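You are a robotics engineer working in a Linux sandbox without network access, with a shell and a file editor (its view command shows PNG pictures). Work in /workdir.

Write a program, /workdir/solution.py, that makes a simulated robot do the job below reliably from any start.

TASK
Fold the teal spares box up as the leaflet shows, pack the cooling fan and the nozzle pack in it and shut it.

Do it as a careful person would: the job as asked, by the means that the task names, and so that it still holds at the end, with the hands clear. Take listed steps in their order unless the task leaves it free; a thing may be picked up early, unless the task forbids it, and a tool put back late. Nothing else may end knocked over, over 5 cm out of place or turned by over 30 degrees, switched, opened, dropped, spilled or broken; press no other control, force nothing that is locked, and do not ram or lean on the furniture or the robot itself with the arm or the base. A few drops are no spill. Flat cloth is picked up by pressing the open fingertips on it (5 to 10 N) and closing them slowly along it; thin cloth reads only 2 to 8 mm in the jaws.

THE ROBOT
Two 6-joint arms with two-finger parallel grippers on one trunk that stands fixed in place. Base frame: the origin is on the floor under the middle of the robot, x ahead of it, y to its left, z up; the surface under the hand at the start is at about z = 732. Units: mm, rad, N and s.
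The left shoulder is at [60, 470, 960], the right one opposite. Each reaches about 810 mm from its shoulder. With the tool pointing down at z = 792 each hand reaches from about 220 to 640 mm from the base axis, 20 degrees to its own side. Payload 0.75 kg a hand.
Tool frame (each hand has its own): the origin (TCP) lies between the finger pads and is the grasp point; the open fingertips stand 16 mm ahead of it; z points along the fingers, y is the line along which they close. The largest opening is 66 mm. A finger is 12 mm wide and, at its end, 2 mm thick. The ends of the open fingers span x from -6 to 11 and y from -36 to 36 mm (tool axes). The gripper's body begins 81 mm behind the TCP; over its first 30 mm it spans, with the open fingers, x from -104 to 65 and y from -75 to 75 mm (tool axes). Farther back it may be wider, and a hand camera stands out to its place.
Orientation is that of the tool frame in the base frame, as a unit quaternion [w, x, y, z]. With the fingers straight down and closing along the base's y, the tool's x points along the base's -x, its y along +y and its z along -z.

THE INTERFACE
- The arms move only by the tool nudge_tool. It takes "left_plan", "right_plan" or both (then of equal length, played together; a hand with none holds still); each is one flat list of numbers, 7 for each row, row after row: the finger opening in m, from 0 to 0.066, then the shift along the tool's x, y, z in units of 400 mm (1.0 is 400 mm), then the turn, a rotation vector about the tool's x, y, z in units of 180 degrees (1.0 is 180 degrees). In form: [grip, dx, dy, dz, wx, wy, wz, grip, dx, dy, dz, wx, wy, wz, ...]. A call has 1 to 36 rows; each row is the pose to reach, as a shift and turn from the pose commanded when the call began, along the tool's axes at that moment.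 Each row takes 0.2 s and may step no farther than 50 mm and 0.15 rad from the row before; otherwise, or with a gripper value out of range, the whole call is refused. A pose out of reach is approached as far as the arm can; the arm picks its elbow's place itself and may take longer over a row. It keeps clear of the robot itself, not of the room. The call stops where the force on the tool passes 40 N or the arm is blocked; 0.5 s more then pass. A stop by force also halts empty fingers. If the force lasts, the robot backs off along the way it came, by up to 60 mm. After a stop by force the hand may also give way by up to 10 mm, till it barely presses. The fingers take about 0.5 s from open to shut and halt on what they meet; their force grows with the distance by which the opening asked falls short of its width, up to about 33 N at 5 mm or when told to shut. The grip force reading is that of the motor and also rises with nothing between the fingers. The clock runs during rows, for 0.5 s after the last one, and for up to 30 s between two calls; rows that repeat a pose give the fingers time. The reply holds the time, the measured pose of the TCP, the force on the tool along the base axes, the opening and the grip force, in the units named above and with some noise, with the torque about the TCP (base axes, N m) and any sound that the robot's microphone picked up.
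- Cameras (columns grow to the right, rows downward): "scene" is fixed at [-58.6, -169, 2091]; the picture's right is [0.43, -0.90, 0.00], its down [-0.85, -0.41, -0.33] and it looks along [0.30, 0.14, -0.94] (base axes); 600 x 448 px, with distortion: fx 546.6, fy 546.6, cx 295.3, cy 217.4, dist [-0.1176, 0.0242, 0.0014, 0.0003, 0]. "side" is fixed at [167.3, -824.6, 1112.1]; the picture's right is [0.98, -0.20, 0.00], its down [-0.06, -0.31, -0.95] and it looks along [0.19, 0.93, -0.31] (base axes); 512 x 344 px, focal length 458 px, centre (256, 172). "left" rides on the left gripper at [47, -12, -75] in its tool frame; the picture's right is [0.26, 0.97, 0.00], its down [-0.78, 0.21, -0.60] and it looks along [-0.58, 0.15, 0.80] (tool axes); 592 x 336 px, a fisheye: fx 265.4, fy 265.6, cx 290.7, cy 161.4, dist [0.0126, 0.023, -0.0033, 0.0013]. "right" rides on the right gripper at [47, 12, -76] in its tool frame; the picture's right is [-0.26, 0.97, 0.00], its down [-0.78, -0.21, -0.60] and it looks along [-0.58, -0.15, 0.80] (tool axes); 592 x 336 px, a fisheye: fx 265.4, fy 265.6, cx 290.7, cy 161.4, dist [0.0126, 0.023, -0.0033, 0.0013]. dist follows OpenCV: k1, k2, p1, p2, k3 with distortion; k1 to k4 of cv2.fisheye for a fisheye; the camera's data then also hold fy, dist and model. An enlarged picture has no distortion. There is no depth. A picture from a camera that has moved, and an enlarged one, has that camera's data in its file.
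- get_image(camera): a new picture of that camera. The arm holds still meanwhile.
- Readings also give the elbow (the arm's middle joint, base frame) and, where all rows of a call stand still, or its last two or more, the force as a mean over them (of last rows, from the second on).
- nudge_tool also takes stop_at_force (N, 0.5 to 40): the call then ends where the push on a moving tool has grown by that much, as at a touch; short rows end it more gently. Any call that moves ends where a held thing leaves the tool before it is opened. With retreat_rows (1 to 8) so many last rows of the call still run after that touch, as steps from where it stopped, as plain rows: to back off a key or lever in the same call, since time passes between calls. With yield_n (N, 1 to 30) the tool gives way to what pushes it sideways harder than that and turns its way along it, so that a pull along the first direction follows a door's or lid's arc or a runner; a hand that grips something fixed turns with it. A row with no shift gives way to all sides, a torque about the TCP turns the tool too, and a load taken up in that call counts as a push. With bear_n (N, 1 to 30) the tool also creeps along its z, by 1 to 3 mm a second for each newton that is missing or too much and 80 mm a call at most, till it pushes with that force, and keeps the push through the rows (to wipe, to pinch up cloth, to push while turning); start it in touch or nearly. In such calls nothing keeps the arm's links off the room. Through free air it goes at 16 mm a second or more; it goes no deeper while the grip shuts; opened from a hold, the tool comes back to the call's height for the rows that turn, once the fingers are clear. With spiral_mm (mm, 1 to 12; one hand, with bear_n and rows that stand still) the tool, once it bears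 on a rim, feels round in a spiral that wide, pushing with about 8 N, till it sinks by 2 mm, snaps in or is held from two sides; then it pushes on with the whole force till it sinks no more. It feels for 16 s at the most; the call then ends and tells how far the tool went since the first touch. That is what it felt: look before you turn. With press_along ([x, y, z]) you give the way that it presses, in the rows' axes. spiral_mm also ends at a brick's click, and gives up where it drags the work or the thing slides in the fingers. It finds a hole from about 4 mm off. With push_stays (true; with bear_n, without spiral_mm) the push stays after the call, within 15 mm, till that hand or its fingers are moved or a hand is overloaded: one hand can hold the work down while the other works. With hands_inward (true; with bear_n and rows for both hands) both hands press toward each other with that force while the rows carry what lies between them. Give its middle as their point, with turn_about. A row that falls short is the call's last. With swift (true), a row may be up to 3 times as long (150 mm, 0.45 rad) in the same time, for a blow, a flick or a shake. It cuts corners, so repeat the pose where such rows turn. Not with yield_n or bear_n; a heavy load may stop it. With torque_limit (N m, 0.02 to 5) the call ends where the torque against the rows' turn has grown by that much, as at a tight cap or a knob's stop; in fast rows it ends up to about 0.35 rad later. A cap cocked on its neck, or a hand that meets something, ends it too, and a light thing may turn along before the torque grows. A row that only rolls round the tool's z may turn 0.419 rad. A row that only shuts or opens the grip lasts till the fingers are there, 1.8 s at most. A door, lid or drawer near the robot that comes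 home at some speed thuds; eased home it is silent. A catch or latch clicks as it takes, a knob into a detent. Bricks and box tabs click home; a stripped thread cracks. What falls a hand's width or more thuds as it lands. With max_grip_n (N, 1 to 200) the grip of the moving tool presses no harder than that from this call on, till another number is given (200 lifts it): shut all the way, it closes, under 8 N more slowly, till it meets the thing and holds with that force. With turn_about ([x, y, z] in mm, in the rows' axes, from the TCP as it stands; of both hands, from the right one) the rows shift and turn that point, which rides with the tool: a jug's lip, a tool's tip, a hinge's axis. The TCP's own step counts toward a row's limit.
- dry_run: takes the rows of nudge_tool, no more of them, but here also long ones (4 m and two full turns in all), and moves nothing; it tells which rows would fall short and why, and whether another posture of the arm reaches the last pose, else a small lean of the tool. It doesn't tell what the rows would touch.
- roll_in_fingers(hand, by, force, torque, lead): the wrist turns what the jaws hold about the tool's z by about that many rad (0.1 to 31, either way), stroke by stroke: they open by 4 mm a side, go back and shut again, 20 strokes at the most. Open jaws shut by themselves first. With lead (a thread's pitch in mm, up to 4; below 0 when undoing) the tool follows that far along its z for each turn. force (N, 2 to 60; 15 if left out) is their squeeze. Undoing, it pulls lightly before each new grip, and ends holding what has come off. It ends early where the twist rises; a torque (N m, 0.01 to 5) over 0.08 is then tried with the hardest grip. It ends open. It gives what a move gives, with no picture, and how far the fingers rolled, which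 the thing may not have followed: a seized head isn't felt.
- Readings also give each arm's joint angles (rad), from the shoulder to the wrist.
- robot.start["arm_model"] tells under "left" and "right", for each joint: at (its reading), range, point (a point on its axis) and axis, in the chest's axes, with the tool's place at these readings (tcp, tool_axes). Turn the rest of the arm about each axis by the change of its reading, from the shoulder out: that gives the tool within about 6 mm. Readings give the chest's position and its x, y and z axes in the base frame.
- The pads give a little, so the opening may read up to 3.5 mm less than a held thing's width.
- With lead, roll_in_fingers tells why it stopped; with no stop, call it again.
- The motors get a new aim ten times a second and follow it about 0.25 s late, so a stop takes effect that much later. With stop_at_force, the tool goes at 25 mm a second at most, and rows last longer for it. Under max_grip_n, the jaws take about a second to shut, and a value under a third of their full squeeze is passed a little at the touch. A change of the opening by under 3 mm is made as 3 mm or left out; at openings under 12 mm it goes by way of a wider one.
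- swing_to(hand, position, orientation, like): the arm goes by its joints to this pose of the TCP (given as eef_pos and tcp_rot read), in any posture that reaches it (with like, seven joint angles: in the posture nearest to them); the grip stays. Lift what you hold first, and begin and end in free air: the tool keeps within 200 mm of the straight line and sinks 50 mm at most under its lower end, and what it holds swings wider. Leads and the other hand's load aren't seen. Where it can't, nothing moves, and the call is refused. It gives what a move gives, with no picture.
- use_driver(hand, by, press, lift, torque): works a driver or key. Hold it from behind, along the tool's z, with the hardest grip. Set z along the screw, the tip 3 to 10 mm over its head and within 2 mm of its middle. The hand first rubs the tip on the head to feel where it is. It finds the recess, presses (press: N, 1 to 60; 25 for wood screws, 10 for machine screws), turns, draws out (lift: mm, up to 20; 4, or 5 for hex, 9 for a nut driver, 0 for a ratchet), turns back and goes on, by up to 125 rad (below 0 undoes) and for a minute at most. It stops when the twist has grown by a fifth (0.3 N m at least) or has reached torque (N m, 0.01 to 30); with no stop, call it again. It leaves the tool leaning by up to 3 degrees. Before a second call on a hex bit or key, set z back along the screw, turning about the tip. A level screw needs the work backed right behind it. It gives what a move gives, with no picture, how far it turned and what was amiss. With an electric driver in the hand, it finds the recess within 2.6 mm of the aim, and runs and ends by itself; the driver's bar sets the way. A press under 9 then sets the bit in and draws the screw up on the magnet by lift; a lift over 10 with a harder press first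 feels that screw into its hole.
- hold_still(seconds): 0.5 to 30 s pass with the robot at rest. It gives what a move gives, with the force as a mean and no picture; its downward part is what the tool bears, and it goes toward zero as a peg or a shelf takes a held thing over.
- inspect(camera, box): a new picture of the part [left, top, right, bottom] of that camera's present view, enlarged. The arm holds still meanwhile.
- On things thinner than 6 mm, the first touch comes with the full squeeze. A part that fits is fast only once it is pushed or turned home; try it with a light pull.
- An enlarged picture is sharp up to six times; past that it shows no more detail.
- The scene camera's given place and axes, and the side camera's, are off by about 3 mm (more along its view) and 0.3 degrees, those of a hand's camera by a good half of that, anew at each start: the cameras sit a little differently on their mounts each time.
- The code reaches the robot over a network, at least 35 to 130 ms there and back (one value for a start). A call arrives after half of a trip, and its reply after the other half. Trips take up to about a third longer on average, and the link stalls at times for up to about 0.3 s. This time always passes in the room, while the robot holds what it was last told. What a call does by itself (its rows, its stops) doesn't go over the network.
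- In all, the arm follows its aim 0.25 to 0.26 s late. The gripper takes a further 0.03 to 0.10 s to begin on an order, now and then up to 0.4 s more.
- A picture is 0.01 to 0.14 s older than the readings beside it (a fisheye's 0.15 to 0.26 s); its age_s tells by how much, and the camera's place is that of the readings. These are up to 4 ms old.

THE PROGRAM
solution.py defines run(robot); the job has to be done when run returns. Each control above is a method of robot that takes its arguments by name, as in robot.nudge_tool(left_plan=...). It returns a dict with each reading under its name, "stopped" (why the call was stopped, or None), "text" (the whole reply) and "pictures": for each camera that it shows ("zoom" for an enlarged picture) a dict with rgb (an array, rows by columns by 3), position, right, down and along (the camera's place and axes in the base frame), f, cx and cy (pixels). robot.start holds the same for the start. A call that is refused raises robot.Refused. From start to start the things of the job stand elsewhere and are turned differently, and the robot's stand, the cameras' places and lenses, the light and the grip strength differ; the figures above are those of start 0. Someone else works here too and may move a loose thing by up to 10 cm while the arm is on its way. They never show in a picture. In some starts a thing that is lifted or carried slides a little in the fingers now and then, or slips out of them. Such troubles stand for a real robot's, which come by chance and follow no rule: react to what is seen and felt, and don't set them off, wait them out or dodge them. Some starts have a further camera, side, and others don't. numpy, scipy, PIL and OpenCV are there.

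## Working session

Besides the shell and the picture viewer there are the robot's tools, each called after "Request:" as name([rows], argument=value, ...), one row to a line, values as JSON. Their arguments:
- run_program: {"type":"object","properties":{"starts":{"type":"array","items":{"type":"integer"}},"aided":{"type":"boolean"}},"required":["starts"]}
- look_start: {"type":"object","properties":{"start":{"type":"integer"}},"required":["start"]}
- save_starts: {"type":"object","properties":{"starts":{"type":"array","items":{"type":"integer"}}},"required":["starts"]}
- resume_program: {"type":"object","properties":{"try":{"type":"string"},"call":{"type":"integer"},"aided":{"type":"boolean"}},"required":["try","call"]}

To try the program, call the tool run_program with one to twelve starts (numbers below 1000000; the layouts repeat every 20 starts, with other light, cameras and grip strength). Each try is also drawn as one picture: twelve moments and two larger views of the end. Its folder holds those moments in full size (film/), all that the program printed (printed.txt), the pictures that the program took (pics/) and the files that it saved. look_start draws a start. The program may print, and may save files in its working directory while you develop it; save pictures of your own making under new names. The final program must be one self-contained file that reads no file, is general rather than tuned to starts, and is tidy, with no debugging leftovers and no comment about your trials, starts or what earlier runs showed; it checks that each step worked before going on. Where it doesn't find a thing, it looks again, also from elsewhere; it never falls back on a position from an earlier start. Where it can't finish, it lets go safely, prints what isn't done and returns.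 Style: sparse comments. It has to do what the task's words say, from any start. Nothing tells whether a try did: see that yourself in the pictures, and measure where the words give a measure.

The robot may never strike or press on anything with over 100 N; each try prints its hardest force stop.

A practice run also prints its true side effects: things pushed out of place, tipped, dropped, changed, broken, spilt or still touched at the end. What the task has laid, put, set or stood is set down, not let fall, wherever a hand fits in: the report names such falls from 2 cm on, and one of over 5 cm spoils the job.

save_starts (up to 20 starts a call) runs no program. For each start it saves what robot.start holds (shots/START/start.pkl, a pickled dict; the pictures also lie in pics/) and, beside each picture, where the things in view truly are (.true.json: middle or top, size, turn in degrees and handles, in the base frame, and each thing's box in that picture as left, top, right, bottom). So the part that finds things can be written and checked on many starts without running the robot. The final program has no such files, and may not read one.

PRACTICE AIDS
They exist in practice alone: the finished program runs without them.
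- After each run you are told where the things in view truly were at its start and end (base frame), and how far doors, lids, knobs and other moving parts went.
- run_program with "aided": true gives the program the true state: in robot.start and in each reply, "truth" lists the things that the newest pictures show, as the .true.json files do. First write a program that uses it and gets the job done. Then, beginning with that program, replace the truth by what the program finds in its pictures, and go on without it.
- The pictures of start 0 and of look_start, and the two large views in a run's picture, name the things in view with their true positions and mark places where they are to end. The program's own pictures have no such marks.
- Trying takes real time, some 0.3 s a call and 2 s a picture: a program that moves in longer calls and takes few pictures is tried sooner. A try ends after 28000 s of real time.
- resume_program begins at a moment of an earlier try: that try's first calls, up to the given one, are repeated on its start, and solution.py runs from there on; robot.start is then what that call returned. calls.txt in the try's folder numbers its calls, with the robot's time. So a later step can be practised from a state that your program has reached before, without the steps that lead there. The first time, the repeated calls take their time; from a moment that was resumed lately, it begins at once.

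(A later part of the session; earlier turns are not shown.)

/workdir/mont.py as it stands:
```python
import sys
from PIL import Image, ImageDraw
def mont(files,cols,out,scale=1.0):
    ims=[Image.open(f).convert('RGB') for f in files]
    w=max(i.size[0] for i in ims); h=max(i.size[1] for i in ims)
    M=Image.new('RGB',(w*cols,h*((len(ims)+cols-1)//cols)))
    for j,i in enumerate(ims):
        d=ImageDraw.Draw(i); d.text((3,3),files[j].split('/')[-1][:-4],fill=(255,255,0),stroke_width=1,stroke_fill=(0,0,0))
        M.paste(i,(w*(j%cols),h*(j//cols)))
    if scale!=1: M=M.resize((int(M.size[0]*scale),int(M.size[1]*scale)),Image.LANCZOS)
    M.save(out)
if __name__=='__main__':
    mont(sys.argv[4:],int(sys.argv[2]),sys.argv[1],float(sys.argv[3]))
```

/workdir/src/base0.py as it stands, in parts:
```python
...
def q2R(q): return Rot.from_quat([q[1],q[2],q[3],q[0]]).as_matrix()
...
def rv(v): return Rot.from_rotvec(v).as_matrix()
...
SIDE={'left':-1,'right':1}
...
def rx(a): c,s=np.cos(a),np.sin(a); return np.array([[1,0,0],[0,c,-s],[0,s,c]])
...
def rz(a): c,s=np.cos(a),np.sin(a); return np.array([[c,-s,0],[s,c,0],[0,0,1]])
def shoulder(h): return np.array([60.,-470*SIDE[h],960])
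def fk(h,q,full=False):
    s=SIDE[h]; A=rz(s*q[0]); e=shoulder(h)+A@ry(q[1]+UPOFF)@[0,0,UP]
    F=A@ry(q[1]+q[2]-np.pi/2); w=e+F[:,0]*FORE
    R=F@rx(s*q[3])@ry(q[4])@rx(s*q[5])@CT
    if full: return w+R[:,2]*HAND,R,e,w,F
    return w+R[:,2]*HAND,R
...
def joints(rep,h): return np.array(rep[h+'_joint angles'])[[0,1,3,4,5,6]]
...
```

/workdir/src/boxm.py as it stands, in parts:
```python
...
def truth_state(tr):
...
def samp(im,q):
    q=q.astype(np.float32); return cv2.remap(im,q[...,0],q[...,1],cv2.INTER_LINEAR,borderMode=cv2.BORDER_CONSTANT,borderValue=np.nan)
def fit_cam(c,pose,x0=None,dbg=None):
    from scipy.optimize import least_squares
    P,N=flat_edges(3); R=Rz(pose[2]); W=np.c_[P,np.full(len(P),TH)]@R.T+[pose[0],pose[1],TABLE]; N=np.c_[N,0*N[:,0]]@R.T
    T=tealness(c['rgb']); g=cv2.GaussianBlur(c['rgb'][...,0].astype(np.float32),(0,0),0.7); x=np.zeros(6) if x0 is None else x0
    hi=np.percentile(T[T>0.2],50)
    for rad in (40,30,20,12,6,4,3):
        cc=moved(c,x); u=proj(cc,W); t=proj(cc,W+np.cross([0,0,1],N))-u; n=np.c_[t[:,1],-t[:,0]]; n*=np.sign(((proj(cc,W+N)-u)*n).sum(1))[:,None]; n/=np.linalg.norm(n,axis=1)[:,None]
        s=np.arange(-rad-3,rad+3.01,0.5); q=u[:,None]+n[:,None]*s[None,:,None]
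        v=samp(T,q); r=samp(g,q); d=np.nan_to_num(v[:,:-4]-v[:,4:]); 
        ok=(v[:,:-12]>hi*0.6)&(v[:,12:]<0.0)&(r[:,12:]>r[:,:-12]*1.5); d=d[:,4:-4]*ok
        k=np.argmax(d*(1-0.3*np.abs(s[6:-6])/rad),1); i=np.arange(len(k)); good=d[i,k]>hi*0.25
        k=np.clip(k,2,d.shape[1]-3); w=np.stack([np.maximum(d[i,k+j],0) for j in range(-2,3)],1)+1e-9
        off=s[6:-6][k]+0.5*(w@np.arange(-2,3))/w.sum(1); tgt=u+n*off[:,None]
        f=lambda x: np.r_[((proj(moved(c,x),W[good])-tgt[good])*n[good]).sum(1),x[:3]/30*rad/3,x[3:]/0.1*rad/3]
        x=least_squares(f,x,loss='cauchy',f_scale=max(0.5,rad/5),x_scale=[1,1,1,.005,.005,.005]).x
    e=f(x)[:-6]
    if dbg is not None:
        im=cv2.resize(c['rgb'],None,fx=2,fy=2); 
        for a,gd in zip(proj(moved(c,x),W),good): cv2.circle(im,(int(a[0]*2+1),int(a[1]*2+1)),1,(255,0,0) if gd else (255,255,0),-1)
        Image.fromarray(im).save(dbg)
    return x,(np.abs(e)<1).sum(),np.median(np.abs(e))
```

Request:
run_program(starts=[12], aided=true)

```text
start 12: the program ran to its end; ended at 209 s after 169 calls; force stops 0; side effects: none; picture: runs/005_start12/film.png
truly, at the start (base frame, mm): teal spares box middle [383.0, 12.0, 733.0], turned 166.0 degrees; cooling fan middle [305.0, 317.0, 742.0], turned -106.0 degrees; teal spares box inside top [382.0, 11.0, 735.0], turned 166.0 degrees; nozzle pack middle [529.0, -314.0, 741.0], turned -128.0 degrees; teal spares box right front ear middle [297.0, 135.0, 733.0], turned to -0.0 degrees (shut 90.0, open 0.0); teal spares box front wall middle [407.0, 108.0, 733.0], turned to -0.0 degrees (shut 90.0, open 0.0); teal spares box wall top middle [414.0, 137.0, 733.0], turned to -0.0 degrees (shut 90.0, open 0.0); teal spares box back wall middle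 [358.0, -83.0, 733.0], turned to -0.0 degrees (shut 90.0, open 0.0); teal spares box inner wall middle [421.0, 165.0, 733.0], turned to -0.0 degrees (shut 90.0, open 0.0); teal spares box lid middle [336.0, -173.0, 733.0], turned to -0.0 degrees (shut 90.0, open 0.0); teal spares box right side middle [273.0, 40.0, 733.0], turned to -0.0 degrees (shut 90.0, open 0.0); teal spares box right back ear middle [249.0, -54.0, 733.0], turned to 0.0 degrees (shut 90.0, open 0.0); teal spares box right lid wing middle [236.0, -151.0, 733.0], turned to 0.0 degrees (shut 90.0, open 0.0); teal spares box left back ear middle [468.0, -110.0, 733.0], turned to 0.0 degrees (shut 90.0, open 0.0); teal spares box left lid wing middle [434.0, -201.0, 733.0], turned to 0.0 degrees (shut 90.0, open 0.0); teal spares box lid flap middle [314.0, -259.0, 733.0], turned to 0.0 degrees (shut 90.0, open 0.0)
truly, at the end (base frame, mm): teal spares box middle [383.0, 12.0, 733.0], turned 166.0 degrees; cooling fan middle [305.0, 317.0, 742.0], turned -106.0 degrees; teal spares box inside top [382.0, 11.0, 735.0], turned 166.0 degrees; nozzle pack middle [529.0, -314.0, 741.0], turned -128.0 degrees; teal spares box lid flap middle [314.0, -259.0, 733.0], turned to 0.0 degrees (shut 90.0, open 0.0); stepper driver middle [390.0, -455.0, 752.0], turned -90.0 degrees; teal spares box lid middle [336.0, -173.0, 733.0], turned to -0.0 degrees (shut 90.0, open 0.0); stepper driver middle [390.0, -510.0, 752.0], turned 0.0 degrees; processor module middle [445.0, -475.0, 750.0], turned -90.0 degrees; teal spares box right lid wing middle [236.0, -151.0, 733.0], turned to 0.0 degrees (shut 90.0, open 0.0); teal spares box left lid wing middle [434.0, -201.0, 733.0], turned to 0.0 degrees (shut 90.0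, open 0.0); memory card middle [498.0, -470.0, 750.0], turned -90.0 degrees; stepper driver middle [390.0, -565.0, 752.0], turned -90.0 degrees; teal spares box back wall middle [358.0, -83.0, 733.0], turned to -0.0 degrees (shut 90.0, open 0.0); stepper driver middle [445.0, -565.0, 752.0], turned 0.0 degrees; relay middle [497.0, -540.0, 755.0], turned 0.0 degrees
truly, parts that move: teal spares box right front ear turns from 90 (shut) to 0 (open) degrees: -0 at the start, -0 to -0 on the way, -0 at the end; teal spares box front wall turns from 90 (shut) to 0 (open) degrees: -0 at the start, -0 to -0 on the way, -0 at the end; teal spares box wall top turns from 90 (shut) to 0 (open) degrees: -0 at the start, -0 to -0 on the way, -0 at the end; teal spares box back wall turns from 90 (shut) to 0 (open) degrees: -0 at the start, -0 to -0 on the way, -0 at the end; teal spares box inner wall turns from 90 (shut) to 0 (open) degrees: -0 at the start, -0 to -0 on the way, -0 at the end; teal spares box lid turns from 90 (shut) to 0 (open) degrees: -0 at the start, -0 to -0 on the way, -0 at the end; teal spares box right side turns from 90 (shut) to 0 (open) degrees: -0 at the start, -0 to -0 on the way, -0 at the end; teal spares box right back ear turns from 90 (shut) to 0 (open) degrees: 0 at the start, 0 to 0 on the way, 0 at the end
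swing left cmd [330. 500. 980.] err [ 0.5 -0.6 -6.8] rot [-0.1  1.6  0. ] F [4.5 0.5 0.5] w 66.0 
swing right cmd [ 330. -500.  980.] err [ 0.8  0.7 -6.6] rot [0.1 1.6 0. ] F [ 4.6 -0.9  1.1] w 66.0 
swing right cmd [ 330. -500.  980.] err [ 2.3  1.2 -7.1] rot [0.5 1.1 0.2] F [ 4.4  0.7 -0.5] w 66.0 
swing left cmd [330. 500. 980.] err [ 2.1 -1.3 -7.7] rot [-0.3  1.4 -0.3] F [ 4.2 -0.2 -0.5] w 66.0 
[ 297.5 -336.4  921.5] 70.62629629077153
 right cmd [ 297.5 -336.4  921.5] err [-0.  -1.   0.9] rot [ 0.2 -0.  -0.4] F [ 1.1 -0.2  2.6] w 66.0 
 right cmd [ 297.5 -336.4  921.5] err [-0.7 -1.1 -1.1] rot [-0.1  0.2 -0.1] F [-1.2 -0.6  0.1] w 66.0 
 right cmd [ 297.5 -336.4  921.5] err [-1.  -0.8 -1.4] rot [-0.1  0.2 -0.1] F [ 0.6 -0.4  2.4] w 0.0 
 right cmd [ 297.5 -336.4  921.5] err [-1.6 -1.3 -2.1] rot [-0.4  0.3 -0.2] F [1.3 0.3 1.5] w 0.0
```

```bash
cd /workdir/runs/005_start12; python3 ../../mont.py ../../v/a.png 4 1 g0.png g1.png g2.png g3.png g0z.png g1z.png g2z.png g3z.png; cat > /tmp/t.py <<'EOF'
import sys; sys.path.insert(0,'/workdir/src')
from boxm import *
pose,_=truth_state(pickle.load(open('full.pkl','rb'))[2]); print(pose)
out=[]
for h in ('right','left'):
  for i in range(24):
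    p,l,t=pickle.load(open(f'c_{h}{i:02d}.pkl','rb'))
    x,n,e=fit_cam(p,pose,dbg=f'd_{h}{i:02d}.png')
    tcp=np.array(l[h+'_eef_pos']); R=q2R(l[h+'_tcp_rot']); d=rv(x[3:])@(tcp-p['position'])+p['position']+x[:3]-tcp
    print(h[0],i,n,round(e,2),'tcp',d,'rot',np.degrees(x[3:]),'rot_tool',np.degrees(R.T@x[3:]),'q',np.degrees(joints(l,h)).round())
    out.append((h,joints(l,h),tcp,R,d,x,n,e))
pickle.dump(out,open('fits.pkl','wb'))
EOF
python3 /tmp/t.py;  python3 ../../mont.py ../../v/b.png 3 0.5 d_right0[0-5].png d_left0[0-5].png
```

```text
NoneTraceback (most recent call last):
  File "/tmp/t.py", line 8, in <module>
    x,n,e=fit_cam(p,pose,dbg=f'd_{h}{i:02d}.png')
          ~~~~~~~^^^^^^^^^^^^^^^^^^^^^^^^^^^^^^^^
  File "/workdir/src/boxm.py", line 84, in fit_cam
    P,N=flat_edges(3); R=Rz(pose[2]); W=np.c_[P,np.full(len(P),TH)]@R.T+[pose[0],pose[1],TABLE]; N=np.c_[N,0*N[:,0]]@R.T
                            ~~~~^^^
TypeError: 'NoneType' object is not subscriptable
Traceback (most recent call last):
  File "/workdir/runs/005_start12/../../mont.py", line 13, in <module>
    mont(sys.argv[4:],int(sys.argv[2]),sys.argv[1],float(sys.argv[3]))
    ~~~~^^^^^^^^^^^^^^^^^^^^^^^^^^^^^^^^^^^^^^^^^^^^^^^^^^^^^^^^^^^^^^
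  File "/workdir/runs/005_start12/../../mont.py", line 4, in mont
    ims=[Image.open(f).convert('RGB') for f in files]
         ~~~~~~~~~~^^^
FileNotFoundError: [Errno 2] No such file or directory: 'd_right0[0-5].png'
```

View /workdir/v/a.png

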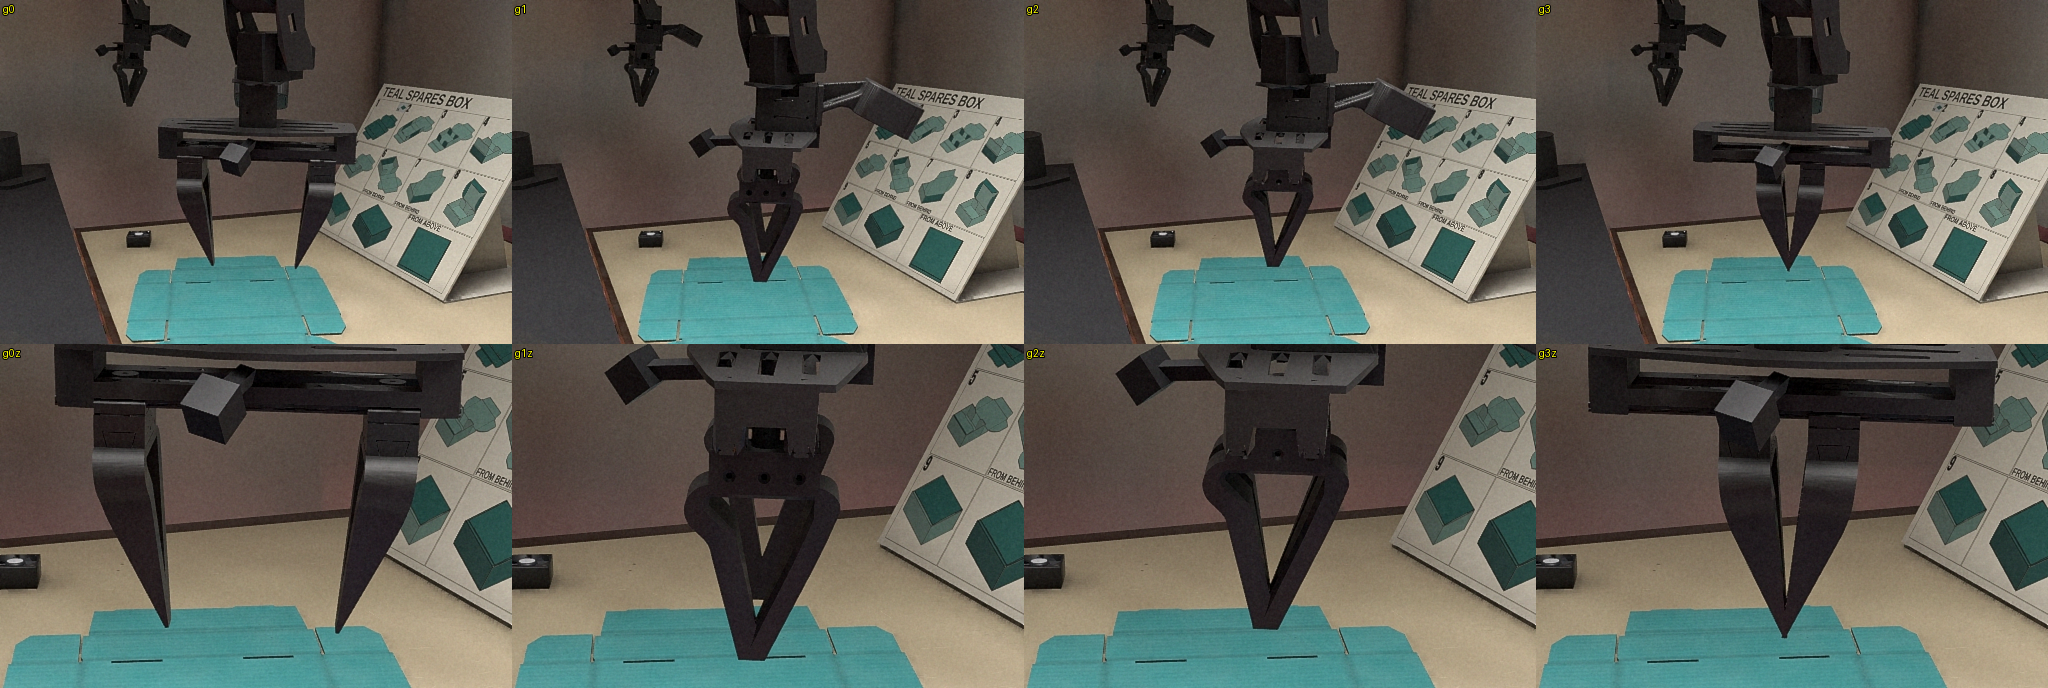

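View /workdir/v/b.png

```text
The path /workdir/v/b.png does not exist. Please provide a valid path.
```

```bash
cd /workdir/runs/005_start12; python3 - <<'EOF'
import pickle
p,l,t=pickle.load(open('full.pkl','rb')); print(t is None, l.keys(), [x['name'] for x in l['truth']])
p,l,t=pickle.load(open('c_right03.pkl','rb')); print(t is None, [x['name'] for x in l['truth']])
EOF
ls pics | head -20; sed -i "s/pose,_=truth_state(pickle.load(open('full.pkl','rb'))\[2\])/pose,_=truth_state(pickle.load(open('c_right03.pkl','rb'))[1]['truth'])/" /tmp/t.py;  python3 /tmp/t.py;  python3 ../../mont.py ../../v/b.png 3 0.5 d_right0[0-5].png d_left0[0-5].png
```

```text
False dict_keys(['stopped', 'text', 'clock', 'left_eef_pos', 'left_tcp_rot', 'left_force', 'left_moment', 'left_width', 'left_gripper_force', 'left_joint angles', 'left_elbow', 'right_eef_pos', 'right_tcp_rot', 'right_force', 'right_moment', 'right_width', 'right_gripper_force', 'right_joint angles', 'right_elbow', 'chest position', 'chest axes', 'truth', 'taken']) ['teal spares box', 'cooling fan', 'teal spares box inside', 'nozzle pack', 'stepper driver', 'stepper driver', 'stepper driver', 'processor module', 'stepper driver', 'relay', 'memory card', 'teal spares box lid flap', 'teal spares box left lid wing', 'teal spares box lid', 'teal spares box inner wall', 'teal spares box right lid wing']
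False ['teal spares box', 'cooling fan', 'teal spares box inside', 'nozzle pack', 'teal spares box left side', 'teal spares box front wall', 'teal spares box left front ear', 'teal spares box back wall', 'teal spares box wall top', 'teal spares box left back ear', 'teal spares box inner wall', 'teal spares box right side', 'teal spares box right front ear', 'teal spares box right back ear', 'teal spares box lid', 'teal spares box left lid wing']
000_left.json
000_left.png
000_right.json
000_right.png
000_scene.json
000_scene.png
000_side.json
000_side.png
003_scene.json
003_scene.png
007_right.json
007_right.png
010_right.json
010_right.png
014_right.json
014_right.png
017_right.json
017_right.png
021_right.json
021_right.png
[382.6  12.5 165.8]
r 0 139 0.02 tcp [ 3.9 -3.   5.6] rot [ 2.3  1.6 -1.1] rot_tool [ 0.3 -2.7  1.4] q [ 54.  56.  54.  26.  56. -76.]
r 1 176 0.04 tcp [-3.2  1.5  2.9] rot [ 2.1  1.2 -1. ] rot_tool [-2.4  0.6  1.1] q [50. 44. 68. -1. 68. 35.]
r 2 201 0.02 tcp [-1.3 -0.5  2.5] rot [ 1.4  1.  -1.7] rot_tool [-0.4  1.1  2.1] q [ 57.  19. 107.  -6.  39. 102.]
r 3 98 0.02 tcp [ 1.  -1.9  1.7] rot [ 0.9  0.5 -1.8] rot_tool [-0.3 -0.2  2. ] q [ 56.  39.  81. -13.  27. 105.]
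r 4 195 0.02 tcp [-0.9  0.3  4. ] rot [ 2.2  0.6 -1.7] rot_tool [-2.3 -0.3  1.7] q [ 44.  24. 100.  11.  50.  23.]
r 5 218 0.03 tcp [-2.1 -0.2  2.2] rot [ 1.4  1.5 -1.2] rot_tool [-0.   1.8  1.5] q [ 64.  32.  87.  -7.  55. 106.]
r 6 197 0.02 tcp [-1.7 -0.4  4. ] rot [ 2.1  0.7 -1.6] rot_tool [-1.9 -0.4  1.8] q [48. 24. 96.  7. 46. 23.]
r 7 134 0.01 tcp [ 2.9 -2.9  6. ] rot [ 1.8  0.9 -1.9] rot_tool [-1.3 -1.3  2.1] q [58. 33. 87. 32. 36. -1.]
r 8 251 0.03 tcp [-3.9 -0.4  2.9] rot [ 2.1  1.7 -1.3] rot_tool [-1.3 -2.5  1.2] q [ 53.  22.  98.  -3.  65. -48.]
r 9 275 0.03 tcp [-2.  -0.7  2.8] rot [ 2.2  1.6 -1.5] rot_tool [-0.1 -2.8  1.4] q [ 49.  21. 103.  -1.  59. -74.]
r 10 172 0.01 tcp [ 5.2 -4.7  6.4] rot [ 2.2  1.1 -1.7] rot_tool [ 0.8 -2.4  1.7] q [ 50.  30.  91.  43.  47. -86.]
r 11 199 0.03 tcp [-2.2  0.9  3.5] rot [ 2.   1.1 -0.8] rot_tool [-0.3  2.2  1.1] q [ 51.  40.  70.  -4.  64. 105.]
r 12 189 0.02 tcp [-2.1 -3.4  3. ] rot [ 1.9  0.8 -1.6] rot_tool [-0.8 -1.1  2.2] q [ 45.  19. 107.  -8.  33. -18.]
r 13 144 0.03 tcp [-2.3 -5.2 -0.2] rot [ 1.6  1.2 -1.6] rot_tool [-1.   0.3  2.3] q [ 53.  23. 110. -39.  26.  51.]
r 14 182 0.02 tcp [-0.8 -2.3  3.5] rot [ 1.9  1.8 -1.1] rot_tool [-1.4 -2.1  1.4] q [ 61.  38.  79.   4.  56. -39.]
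r 15 179 0.02 tcp [-1.6 -3.3  3. ] rot [ 2.3  1.6 -0.7] rot_tool [-0.8 -2.4  1.4] q [ 54.  41.  64.  -1.  61. -52.]
r 16 103 0.02 tcp [-0.9 -3.9  1.7] rot [ 1.4  0.6 -1.7] rot_tool [-0.4  0.3  2.2] q [ 49.  32. 102. -30.  23.  95.]
r 17 230 0.02 tcp [-1.8 -1.   3.2] rot [ 2.2  0.9 -1.7] rot_tool [-1.5 -1.6  1.9] q [ 45.  30.  97.   3.  48. -22.]
r 18 161 0.01 tcp [-1.  -3.4  2.9] rot [ 2.1  1.7 -0.6] rot_tool [-1.8 -1.5  1.5] q [ 60.  44.  62.  -3.  55. -16.]
r 19 154 0.02 tcp [-1.8  0.2  4.8] rot [ 2.3  1.2 -0.1] rot_tool [-2.5  0.6  0.3] q [52. 61. 27.  7. 84. 38.]
r 20 171 0.01 tcp [ 4.8 -7.3  3.7] rot [ 1.4  0.6 -2.3] rot_tool [ 1.  -0.3  2.6] q [  50.   37.   99.   28.   16. -104.]
r 21 131 0.02 tcp [ 0.9 -2.8  4.2] rot [ 2.1  1.6 -1.3] rot_tool [ 1.3 -2.1  1.6] q [  56.   48.   63.   10.   57. -101.]
r 22 179 0.02 tcp [ 5.1 -3.4  6.9] rot [ 1.9  0.3 -2.5] rot_tool [-0.3 -2.4  1.9] q [ 37.  41.  87.  49.  44. -51.]
r 23 160 0.02 tcp [ 2.4 -1.1  5. ] rot [ 1.7  0.4 -2.3] rot_tool [-1.7 -0.8  2.2] q [ 51.  31. 103.  29.  36.  18.]
l 0 211 0.02 tcp [ 2.7  7.7 -3.2] rot [ 3.1 -1.  -3. ] rot_tool [1.3 1.7 3.8] q [ 56.  34.  86.  -5.  38. -67.]
l 1 248 0.03 tcp [ 0.2  6.2 -1. ] rot [ 2.7 -0.1 -3.5] rot_tool [-1.9  1.5  3.7] q [56. 23. 98. -1. 51. 25.]
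l 2 164 0.02 tcp [-2.7  4.5 -6.3] rot [ 0.8 -1.1 -4.4] rot_tool [1.3 2.3 3.8] q [ 47.  50.  70.  53.  45. -53.]
l 3 195 0.03 tcp [-0.8  7.3 -4.2] rot [ 2.7 -0.4 -3.7] rot_tool [-0.4  2.2  4.1] q [57. 36. 99.  4. 24. -3.]
l 4 171 0.02 tcp [-0.7  4.1 -0.5] rot [ 2.6  0.2 -3.1] rot_tool [-2.5  0.3  3.1] q [52. 49. 53. -1. 77. 51.]
l 5 273 0.02 tcp [ 1.5  8.  -2.8] rot [ 2.2 -0.2 -3.8] rot_tool [1.4 1.9 3.7] q [ 54.  24. 104.  13.  43. -64.]
l 6 135 0.02 tcp [ 3.8  7.5 -6.8] rot [ 2.7 -1.8 -2.9] rot_tool [1.9 0.8 3.8] q [ 67.  41.  74.   5.  30. -89.]
l 7 151 0.02 tcp [-1.8  5.3 -4.2] rot [ 2.  -0.4 -4.3] rot_tool [-1.3  2.2  4.1] q [59. 41. 89. 27. 28. 19.]
l 8 136 0.02 tcp [ 3.8  8.4 -5.9] rot [ 2.4 -1.6 -2.6] rot_tool [1.4 1.6 3.2] q [ 68.  55.  53.   0.  53. -83.]
l 9 112 0.02 tcp [-1.   3.1  0.9] rot [ 2.8  0.4 -2.7] rot_tool [-2.7  0.6  2.7] q [52. 56. 39. -5. 91. 41.]
l 10 155 0.03 tcp [-1.1  6.6 -5.6] rot [ 2.6 -1.  -3.8] rot_tool [-1.3  1.9  4.1] q [64. 45. 81. 11. 27. 24.]
l 11 162 0.02 tcp [-2.2  6.1 -4. ] rot [ 1.8 -0.7 -4. ] rot_tool [-1.9  1.5  3.7] q [58. 44. 74. 25. 47. 30.]
l 12 168 0.02 tcp [-1.1  6.6 -3.9] rot [ 2.2 -0.8 -3.8] rot_tool [-2.   1.5  3.6] q [60. 45. 69. 17. 51. 28.]
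l 13 128 0.01 tcp [ 1.9  2.4 -2.5] rot [ 3.2 -0.2 -2.9] rot_tool [-1.8 -1.3  3.7] q [ 56.  48.  68. -11.  48. 105.]
l 14 170 0.02 tcp [7.2 6.5 0.1] rot [ 3.6 -1.9 -1.8] rot_tool [-0.7  1.9  4. ] q [ 64.  40.  94. -63.  30.  10.]
l 15 191 0.02 tcp [-4.7  1.3 -2.3] rot [ 0.4 -0.7 -4.5] rot_tool [0.8 2.3 3.9] q [ 39.  32. 106.  66.  33. -43.]
l 16 219 0.03 tcp [ 1.5  8.5 -3.9] rot [ 2.9 -0.8 -3.4] rot_tool [-0.   2.4  3.8] q [ 61.  35.  82.   2.  42. -19.]
l 17 195 0.02 tcp [ 0.2  6.2 -3.4] rot [ 3.4 -0.7 -2.4] rot_tool [-2.   1.2  3.6] q [ 59.  50.  48. -14.  63.  27.]
l 18 209 0.02 tcp [ 3.5  2.5 -2.5] rot [ 3.6 -1.5 -1.6] rot_tool [-0.5 -1.8  3.8] q [ 74.  61.  38. -36.  58. 138.]
l 19 217 0.02 tcp [ 3.3  9.3 -4.2] rot [ 3.2 -1.5 -2.7] rot_tool [0.1 2.1 3.9] q [ 65.  32.  89. -17.  36. -26.]
l 20 168 0.03 tcp [ 2.6  9.5 -4.6] rot [ 2.7 -1.  -3.2] rot_tool [-0.6  2.2  3.7] q [65. 52. 52.  1. 59. -9.]
l 21 193 0.02 tcp [-0.6  7.7 -2.8] rot [ 2.  -0.2 -3.8] rot_tool [-0.2  2.5  3.6] q [ 54.  36.  90.  17.  47. -23.]
l 22 223 0.02 tcp [-0.3  3.8 -3.3] rot [ 2.7 -0.6 -3.4] rot_tool [-2.5  0.1  3.6] q [62. 40. 76.  6. 48. 66.]
l 23 192 0.02 tcp [ 1.8  8.6 -5.3] rot [ 2.6 -1.1 -3.4] rot_tool [1.  2.1 3.7] q [ 62.  40.  79.   9.  40. -52.]
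```

View /workdir/v/b.png

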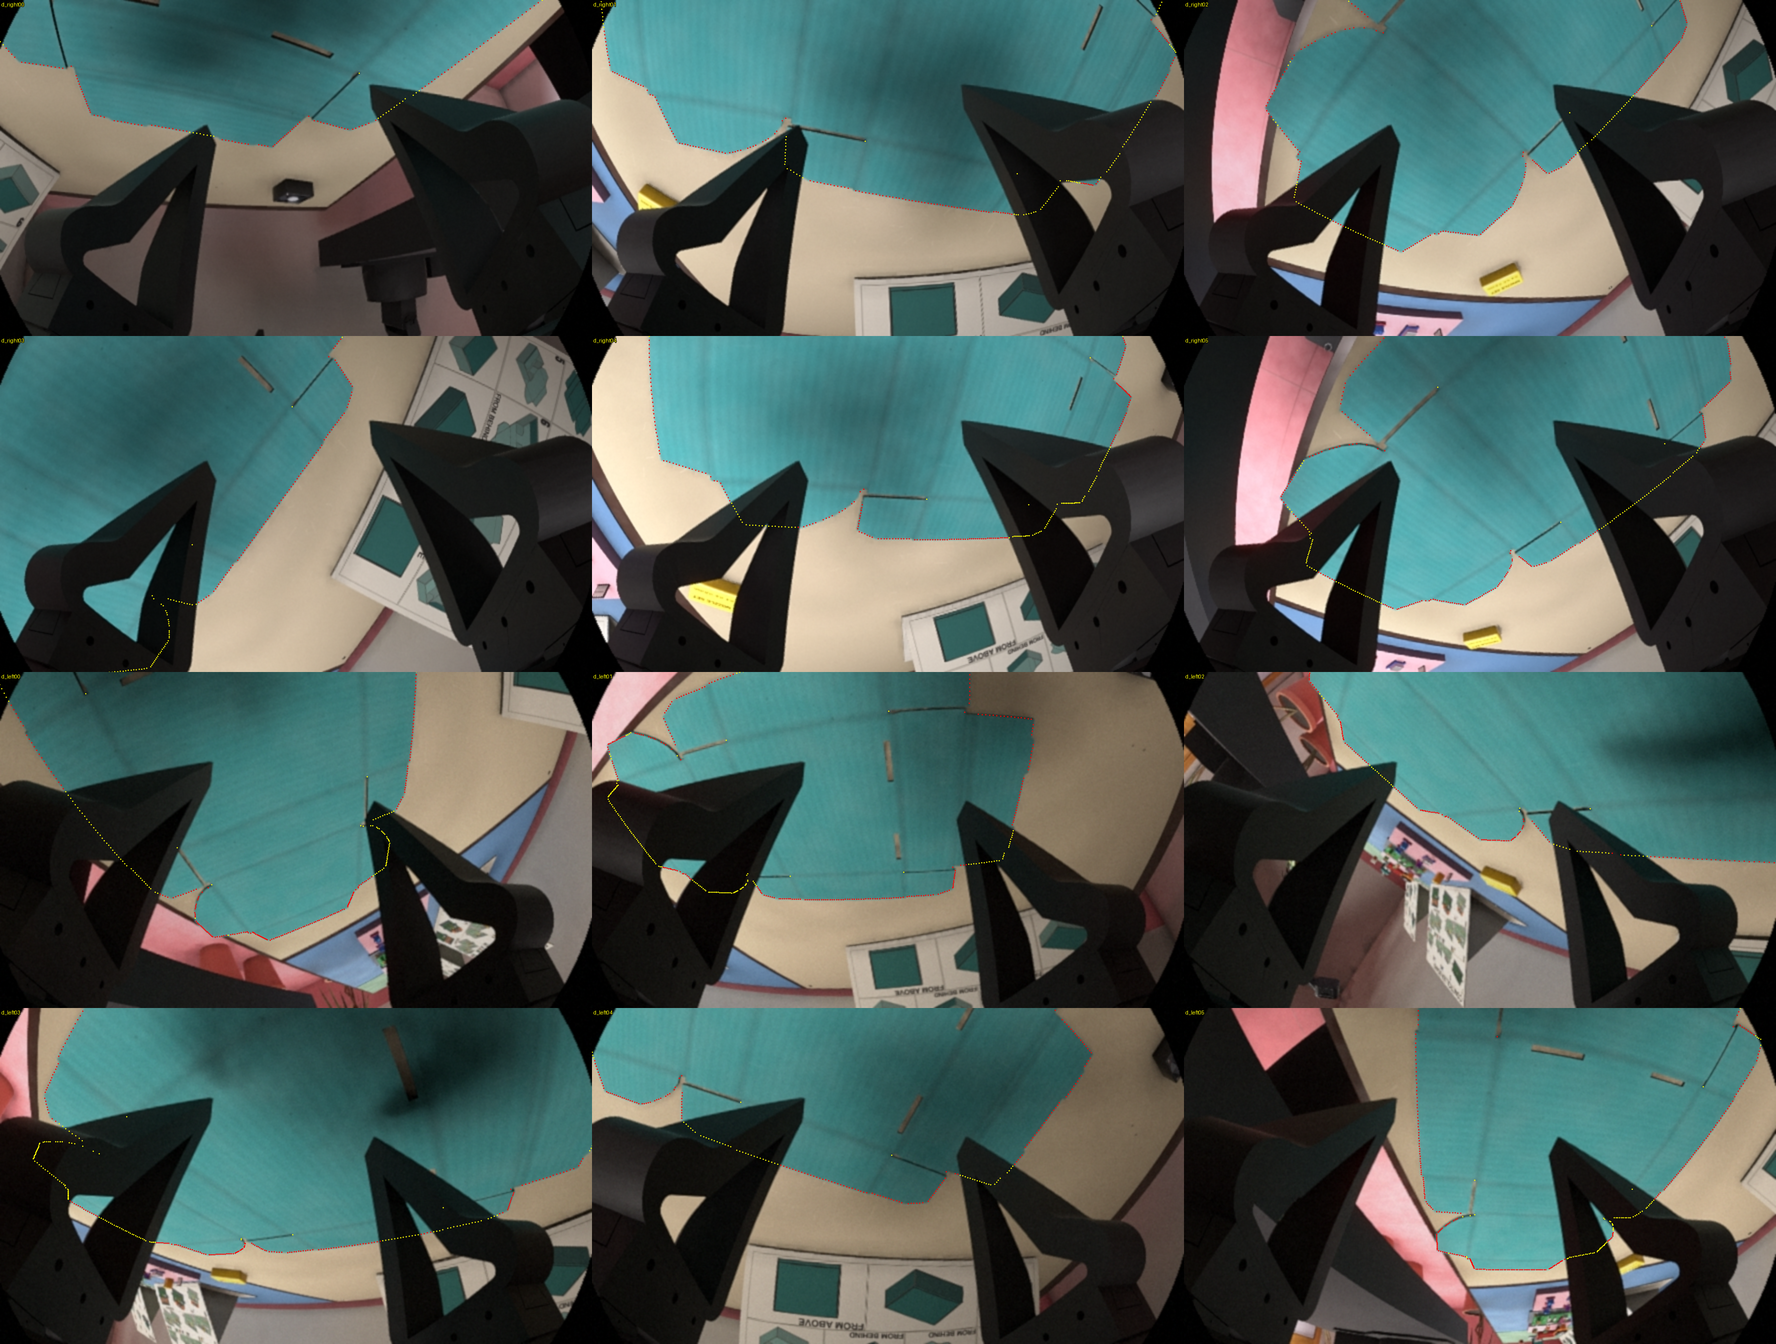

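```bash
cd /workdir; python3 - <<'EOF'
s=open('src/boxm.py').read()
old=s[s.index("        k=np.clip(k,2,d.shape[1]-3)"):s.index("        f=lambda x:")]
new='''        k=k+6; j=np.clip(k[:,None]+np.arange(-7,8),0,len(s)-1); L=np.nan_to_num(samp(lin,q))[i[:,None],j]
        a,b=L[:,:2].mean(1),L[:,-2:].mean(1); fr=np.clip((L-b[:,None])/np.maximum(a-b,1)[:,None],-0.1,1.1)
        off=s[k]+0.5*(fr.sum(1)-7.5); tgt=u+n*off[:,None]
'''
s=s.replace(old,new).replace("    hi=np.percentile","    lin=c['rgb'][...,1].astype(np.float32)-c['rgb'][...,0]\n    hi=np.percentile")
open('src/boxm.py','w').write(s)
EOF
cd runs/005_start12; python3 /tmp/t.py | awk '{print $1,$2,$3,$4}' | tr '\n' ';'; cat > /tmp/m.py <<'EOF'
import sys; sys.path.insert(0,'/workdir/src')
from boxm import *
from scipy.optimize import least_squares
np.set_printoptions(precision=2)
F=pickle.load(open('fits.pkl','rb')); log=pickle.load(open('log.pkl','rb'))
def grav(h,q):
    p,R,e,w,Fm=fk(h,q,True); s=SIDE[h]; sh=shoulder(h); A=rz(s*q[0])
    W=Fm@rx(s*q[3])
    axes=[np.array([0,0,s]),A[:,1],A[:,1],s*Fm[:,0],W[:,1],s*R[:,2]]; pts=[sh,sh,e,w,w,w]
    ms=[(0.8,sh+(e-sh)*0.68,1),(0.8,e+(w-e)*0.4,2),(0.32,w-Fm[:,0]*47,3),(0.41,w+R[:,2]*45,4),(0.115,w+R[:,2]*70,5),(0.42,p+R@[-34,0,-105],5),(0.17,p+R@[0,0,-55],5)]
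    return np.array([sum(np.cross(c-pts[j],[0,0,-9.81*m])@axes[j] for m,c,l in ms if l>=j)/1000 for j in range(6)])
for h in ('right','left'):
    D=[f for f in F if f[0]==h]; L=[l for l in log if l[0]==h]
    G=np.array([grav(h,d[1]) for d in D]); dirn=np.array([np.sign(l[4]-l[1]) for l in L])
    def res(x,mode):
        out=[]
        for k,(_,q,tcp,R,d,xx,n,e) in enumerate(D):
            dq=x[:6].copy()
            if 'g' in mode: dq+=x[12:18]*G[k]
            if 'b' in mode: dq+=x[18:24]*np.tanh(G[k]/0.03)
            if 'h' in mode: dq+=x[24:30]*dirn[k]
            p0,R0=fk(h,q); p1,R1=fk(h,q+np.radians(dq))
            dp=p1-p0+R@x[6:9]; dr=Rot.from_matrix(R1@R0.T).as_rotvec()+R@np.radians(x[9:12])
            out+=list(dp-d)+list(np.degrees(dr-xx[3:])*3)
        return np.r_[out,x[:6]/5,x[6:9]/3,x[9:12]/0.4,x[12:]/5]
    for mode in ('','g','b','gb','gbh'):
        r=least_squares(res,np.zeros(30),args=(mode,)); e=res(r.x,mode)[:len(D)*6].reshape(-1,6)
        print(h,mode,'rms',np.sqrt((e**2).mean(0))/[1,1,1,3,3,3],'off',r.x[:6],'cam',r.x[6:12],'\n     g',r.x[12:18],'b',r.x[18:24],'h',r.x[24:])
    E=np.degrees(np.array([l[4]-l[2] for l in L]))
    for j in range(6):
        A=np.c_[np.ones(len(L)),dirn[:,j],G[:,j]]; c=np.linalg.lstsq(A,E[:,j],rcond=None)[0]; print(j,c,np.std(E[:,j]-A@c).round(2), 'settle',np.degrees(np.abs([l[4][j]-l[3][j] for l in L])).mean().round(2), G[:,j].min().round(2),G[:,j].max().round(2))
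EOF
python3 /tmp/m.py
```

```text
[382.6 12.5 165.8] ;r 0 139 0.06;r 1 175 0.13;r 2 201 0.1;r 3 98 0.1;r 4 196 0.08;r 5 218 0.15;r 6 198 0.1;r 7 135 0.07;r 8 253 0.11;r 9 275 0.12;r 10 173 0.06;r 11 200 0.12;r 12 189 0.09;r 13 144 0.11;r 14 182 0.08;r 15 179 0.06;r 16 103 0.11;r 17 230 0.07;r 18 161 0.06;r 19 154 0.11;r 20 171 0.08;r 21 129 0.06;r 22 179 0.08;r 23 160 0.09;l 0 211 0.08;l 1 251 0.13;l 2 164 0.07;l 3 193 0.14;l 4 169 0.06;l 5 276 0.09;l 6 139 0.09;l 7 154 0.06;l 8 136 0.08;l 9 111 0.08;l 10 159 0.11;l 11 163 0.07;l 12 168 0.1;l 13 128 0.08;l 14 171 0.08;l 15 191 0.09;l 16 219 0.1;l 17 195 0.1;l 18 208 0.1;l 19 217 0.1;l 20 169 0.1;l 21 193 0.09;l 22 223 0.09;l 23 194 0.1;right  rms [0.58 0.64 0.37 0.12 0.12 0.1 ] off [-0.88 -0.49  0.79  2.77 -0.8  -0.97] cam [ 1.23  1.   -2.21 -0.1  -0.33  0.04] 
     g [0. 0. 0. 0. 0. 0.] b [0. 0. 0. 0. 0. 0.] h [0. 0. 0. 0. 0. 0.]
right g rms [0.49 0.56 0.42 0.13 0.13 0.09] off [-0.88 -0.54  0.29  2.78 -0.82 -0.97] cam [ 1.17  0.97 -2.02 -0.09 -0.33  0.03] 
     g [ 0.   -0.    0.12  0.07 -0.05 -0.68] b [0. 0. 0. 0. 0. 0.] h [0. 0. 0. 0. 0. 0.]
right b rms [0.56 0.63 0.37 0.12 0.13 0.09] off [-0.88 -0.25  0.4   2.76 -0.91 -0.96] cam [ 1.2   1.05 -2.12 -0.11 -0.34  0.03] 
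     g [-0. -0.  0. -0.  0.  0.] b [ 0.   -0.25  0.4   0.02  0.12 -0.04] h [0. 0. 0. 0. 0. 0.]
right gb rms [0.48 0.55 0.41 0.13 0.13 0.09] off [-0.88 -0.27  0.16  2.78 -0.89 -0.97] cam [ 1.18  1.01 -2.01 -0.1  -0.33  0.03] 
     g [-0.   -0.    0.12  0.05 -0.16 -0.08] b [ 0.   -0.27  0.16  0.01  0.1  -0.04] h [0. 0. 0. 0. 0. 0.]
right gbh rms [0.47 0.5  0.42 0.12 0.13 0.09] off [-0.88 -0.31  0.25  2.79 -0.88 -0.99] cam [ 1.26  0.98 -1.96 -0.09 -0.31  0.03] 
     g [-0.    0.01  0.08 -0.01 -0.19 -0.28] b [ 0.   -0.31  0.25 -0.01  0.08 -0.03] h [-0.   -0.04 -0.06 -0.01 -0.02  0.02]
0 [-0.01 -0.11  0.  ] 0.12 settle 0.05 0.0 0.0
1 [-0.36 -1.21  0.16] 0.23 settle 0.15 8.43 13.19
2 [-0.7  -0.34  0.22] 0.29 settle 0.27 3.94 5.26
3 [ 0.09 -0.05  1.41] 0.27 settle 0.16 -0.46 0.22
4 [ 0.1  -0.18 -0.  ] 0.24 settle 0.17 -0.01 0.45
5 [ 0.01 -0.28 -4.39] 0.23 settle 0.2 -0.06 0.08
left  rms [0.72 1.11 0.49 0.14 0.15 0.15] off [-0.16  1.09 -1.11 -1.36  1.92 -2.95] cam [ 2.8  -0.99 -2.98 -0.04  0.23  0.  ] 
     g [0. 0. 0. 0. 0. 0.] b [0. 0. 0. 0. 0. 0.] h [0. 0. 0. 0. 0. 0.]
left g rms [0.72 0.96 0.51 0.17 0.15 0.16] off [-0.16  1.18 -0.8  -1.33  1.83 -2.97] cam [ 2.8  -0.89 -2.89 -0.07  0.2   0.  ] 
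     g [ 0.   -0.01 -0.08 -0.05  0.64 -0.14] b [0. 0. 0. 0. 0. 0.] h [0. 0. 0. 0. 0. 0.]
left b rms [0.72 1.1  0.49 0.15 0.15 0.15] off [-0.16  0.55 -0.56 -1.37  1.84 -2.95] cam [ 2.85 -0.99 -2.97 -0.03  0.24  0.  ] 
     g [-0. -0. -0. -0. -0.  0.] b [-0.    0.55 -0.56 -0.02  0.09  0.  ] h [0. 0. 0. 0. 0. 0.]
left gb rms [0.72 0.95 0.51 0.17 0.15 0.16] off [-0.17  0.59 -0.41 -1.32  1.85 -2.98] cam [ 2.79 -0.88 -2.89 -0.07  0.2   0.  ] 
     g [ 0.   -0.01 -0.08 -0.07  0.7  -1.12] b [ 0.    0.59 -0.41  0.01 -0.04  0.07] h [0. 0. 0. 0. 0. 0.]
left gbh rms [0.7  0.81 0.49 0.17 0.15 0.17] off [-0.15  0.59 -0.57 -1.38  1.82 -2.94] cam [ 2.56 -0.88 -2.97 -0.04  0.16 -0.  ] 
     g [-0.   -0.01 -0.01 -0.04  0.7  -0.43] b [ 0.    0.59 -0.57 -0.01  0.02  0.08] h [-0.04  0.02  0.07 -0.07  0.05 -0.07]
0 [ 0.05 -0.1   0.  ] 0.11 settle 0.05 0.0 0.0
1 [ 1.25 -1.14  0.02] 0.27 settle 0.13 8.98 13.18
2 [-0.57 -0.34  0.21] 0.45 settle 0.2 3.86 5.36
3 [-0.07 -0.14 -0.01] 0.21 settle 0.2 -0.45 0.55
4 [-0.21 -0.01  0.64] 0.36 settle 0.11 -0.08 0.51
5 [ 0.01 -0.15  1.76] 0.24 settle 0.18 -0.09 0.09
```

```bash
cd /workdir/runs/005_start12; python3 - <<'EOF'
import sys; sys.path.insert(0,'/workdir/src')
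from boxm import *
np.set_printoptions(precision=2)
log=pickle.load(open('log.pkl','rb'))
for h,q0,qc,q1,q2,F in log[:14]+log[24:32]:
    print(h[0],'dq',np.degrees(q2-q0).round(),'err',np.degrees(q2-qc),'settle',np.degrees(q2-q1),(fk(h,q2)[0]-fk(h,qc)[0]).round(),F)
p,l,t=pickle.load(open('c_right03.pkl','rb')); print(l['text'][:300], l['taken'])
EOF
ls -la --time-style=full-iso solution.py calls.txt full.png g3h.png
```

```text
r dq [ 61.  69. -67.  26. -18. -70.] err [-0.2   0.56  0.62 -0.17  0.02  0.27] settle [ 0.11  0.69 -1.09  0.    0.57 -0.11] [ -0.  -5. -10.] [-4.2, -6.8, 1.2]
r dq [ -4. -12.  14. -27.  13. 111.] err [ 0.01  2.93  0.47  0.31  0.04 -0.47] settle [-0.11 -0.11  0.    0.    0.17  0.11] [ -6.  -6. -30.] [0.3, -0.8, -2.0]
r dq [  6. -25.  39.  -4. -30.  67.] err [-0.05  2.14  0.05  0.3   0.24 -0.24] settle [ 0.    0.    0.23  0.   -0.4   0.29] [ -3.  -4. -17.] [4.0, 4.5, -1.8]
r dq [ -1.  20. -27.  -8. -12.   3.] err [ 0.04  0.4   0.51  0.88  0.49 -1.  ] settle [ 0.    0.34 -0.52  0.   -0.11  0.  ] [-4. -3. -9.] [-3.2, -4.5, 0.7]
r dq [-11. -15.  19.  24.  23. -82.] err [ 0.12  2.28  0.21  0.56 -0.32  0.  ] settle [-0.11 -0.11  0.17  0.    0.   -0.11] [ -5.  -2. -18.] [2.6, 3.1, -1.5]
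r dq [ 20.   8. -14. -18.   4.  83.] err [-0.01  0.24  0.24  0.21  0.46 -0.05] settle [ 0.06  0.06 -0.23 -0.06  0.23  0.23] [-2. -3. -4.] [-1.5, -4.1, -0.5]
r dq [-16.  -8.  10.  14.  -8. -83.] err [ 0.28  2.65 -0.11 -0.12  0.19  0.19] settle [ 0.    0.    0.06  0.11  0.06 -0.4 ] [ -4.  -2. -22.] [1.9, 3.5, -2.1]
r dq [ 10.   9. -10.  25. -10. -24.] err [-0.29  0.07  0.76 -0.23  0.68  0.2 ] settle [ 0.11  0.23 -0.4   0.23 -0.06  0.  ] [-1. -6. -6.] [-3.0, -4.4, 0.8]
r dq [ -5. -12.  11. -34.  29. -48.] err [ 0.07  2.36 -0.21 -0.09  0.11  0.41] settle [ 0.   -0.11  0.11 -0.17  0.11 -0.17] [ -2.  -2. -16.] [1.9, 3.7, -2.5]
r dq [ -4.  -0.   5.   2.  -6. -26.] err [ 0.13  2.   -0.19 -0.15  0.3   0.25] settle [-0.11  0.    0.    0.11 -0.11 -0.06] [ -3.  -2. -13.] [3.1, 3.3, -1.3]
r dq [  1.   9. -12.  43. -12. -11.] err [-0.06 -0.05  1.18 -0.54  0.11  0.38] settle [ 0.11  0.23 -0.29  0.34  0.    0.  ] [-4. -6. -7.] [-2.7, -3.4, 0.9]
r dq [  1.  10. -21. -47.  17. 191.] err [ 0.1   0.12  1.01  0.04 -0.29 -0.26] settle [ 0.    0.   -0.11  0.11  0.11  0.23] [-4. -3. -6.] [-5.1, -4.6, 0.0]
r dq [  -6.  -21.   37.   -3.  -31. -123.] err [ 0.17  2.43 -0.18 -0.13  0.31  0.18] settle [ 0.   -0.11  0.11  0.11  0.   -0.11] [ -3.  -2. -19.] [4.0, 3.9, -1.3]
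r dq [  9.   5.   3. -32.  -7.  69.] err [-0.21  0.16  0.01  0.31  0.14 -0.45] settle [ 0.17  0.11  0.   -0.57  0.    0.8 ] [ 1. -2. -2.] [0.6, -1.2, 1.3]
l dq [ 63.  47. -35.  -5. -35. -61.] err [-0.21  0.31  0.79  0.08 -0.02 -0.08] settle [ 0.    0.11 -0.23  0.46  0.   -0.57] [-1.  5. -8.] [-2.9, 4.0, 0.9]
l dq [  0. -10.  12.   4.  13.  93.] err [ 0.23  2.34  0.16 -0.2  -0.11 -0.24] settle [-0.11  0.    0.11  0.11  0.    0.  ] [ -4.   3. -19.] [3.5, -3.7, -2.4]
l dq [ -9.  27. -28.  54.  -6. -79.] err [ 0.23  0.41  0.72 -0.19 -0.39 -0.01] settle [ 0.    0.11 -0.06  0.    0.    0.  ] [-4.  2. -9.] [-2.9, 2.5, 1.2]
l dq [ 10. -14.  28. -49. -21.  51.] err [-0.16  2.48  0.16  0.31  0.24 -0.4 ] settle [ 0.11 -0.06  0.29 -1.09 -0.06  0.8 ] [ -4.   9. -24.] [2.7, -3.4, -2.6]
l dq [ -5.  13. -46.  -4.  53.  54.] err [ 0.17 -0.14  1.64 -0.31 -0.74  0.04] settle [-0.06  0.23 -0.29  0.    0.17  0.23] [-3.  3. -7.] [-4.8, 5.6, -0.3]
l dq [   2.  -25.   51.   14.  -34. -115.] err [ 0.09  2.33 -0.11 -0.6   0.37  0.69] settle [ 0.   -0.06  0.11  0.11  0.   -0.11] [ -3.   5. -18.] [3.7, -3.7, -1.5]
l dq [ 13.  17. -30.  -8. -13. -25.] err [-0.14  0.56  0.61  0.32 -0.03 -0.31] settle [-0.06  0.11  0.    0.34 -0.11 -0.29] [ -1.   4. -10.] [-2.7, 3.0, 0.9]
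l dq [ -8.  -1.  15.  22.  -1. 108.] err [ 0.13  2.67  0.36 -0.05 -0.1  -0.17] settle [ 0.   -0.11  0.11  0.11  0.    0.06] [ -6.   8. -28.] [2.9, -4.0, -3.2]
taken 
-rw-r--r-- 1 agent agent   3611 1970-01-01 00:00:00.000000000 +0000 calls.txt
-rw-r--r-- 1 agent agent 306612 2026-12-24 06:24:23.356881763 +0000 full.png
-rw-r--r-- 1 agent agent 232492 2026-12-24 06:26:53.328875028 +0000 g3h.png
-rw-r--r-- 1 agent agent   1949 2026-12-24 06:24:19.770774664 +0000 solution.py
```

```bash
cd /workdir/runs/005_start12; python3 - <<'EOF'
exec(open('/tmp/m.py').read().split("for h in ('right','left'):")[0])
for h in ('right','left'):
    L=[l for l in log if l[0]==h]; P0=np.array([330,-500*SIDE[h],980.])
    G=np.array([grav(h,l[4]) for l in L]); dirn=np.array([np.tanh((l[4]-l[1])/0.02) for l in L])
    def res(x,useX):
        o=[]
        for k,l in enumerate(L):
            p,R=fk(h,l[2]); X=rv(np.radians(x[3:6])*useX); qc=ik(h,P0+X@(p-P0)+x[:3]*useX,X@R,l[4])
            o.append(np.degrees(l[4]-qc)-(-x[6:12]*dirn[k]+x[12:18]*G[k]))
        return np.r_[np.ravel(o),x[12:]*0.1,x[:6]*0.001]
    for u in (0,1):
        r=least_squares(res,np.zeros(18),args=(u,),loss='soft_l1',f_scale=0.2); e=res(r.x,u)[:len(L)*6].reshape(-1,6)
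        print(h,u,'X',r.x[:6],'f',r.x[6:12],'g',r.x[12:],'mad',np.median(np.abs(e),0))
EOF
```

```text
right 0 X [0. 0. 0. 0. 0. 0.] f [0.13 1.22 0.41 0.09 0.19 0.28] g [ 0.    0.14  0.07  1.07  0.27 -2.36] mad [0.07 0.17 0.16 0.13 0.18 0.16]
right 1 X [-0.43 -0.42  1.45  0.11 -0.05 -0.02] f [0.14 1.25 0.39 0.07 0.16 0.26] g [ 0.    0.17  0.05  0.97 -0.04 -3.04] mad [0.07 0.16 0.18 0.18 0.14 0.13]
left 0 X [0. 0. 0. 0. 0. 0.] f [0.12 1.26 0.38 0.13 0.05 0.13] g [ 0.    0.13  0.09 -0.    0.    0.87] mad [0.06 0.15 0.18 0.11 0.22 0.16]
left 1 X [-0.24  1.42  0.77  0.52  0.23 -0.12] f [ 0.14  1.2   0.29  0.13 -0.02  0.15] g [ 0.    0.13 -0.05  0.1   0.43  1.  ] mad [0.06 0.13 0.15 0.09 0.24 0.15]
```

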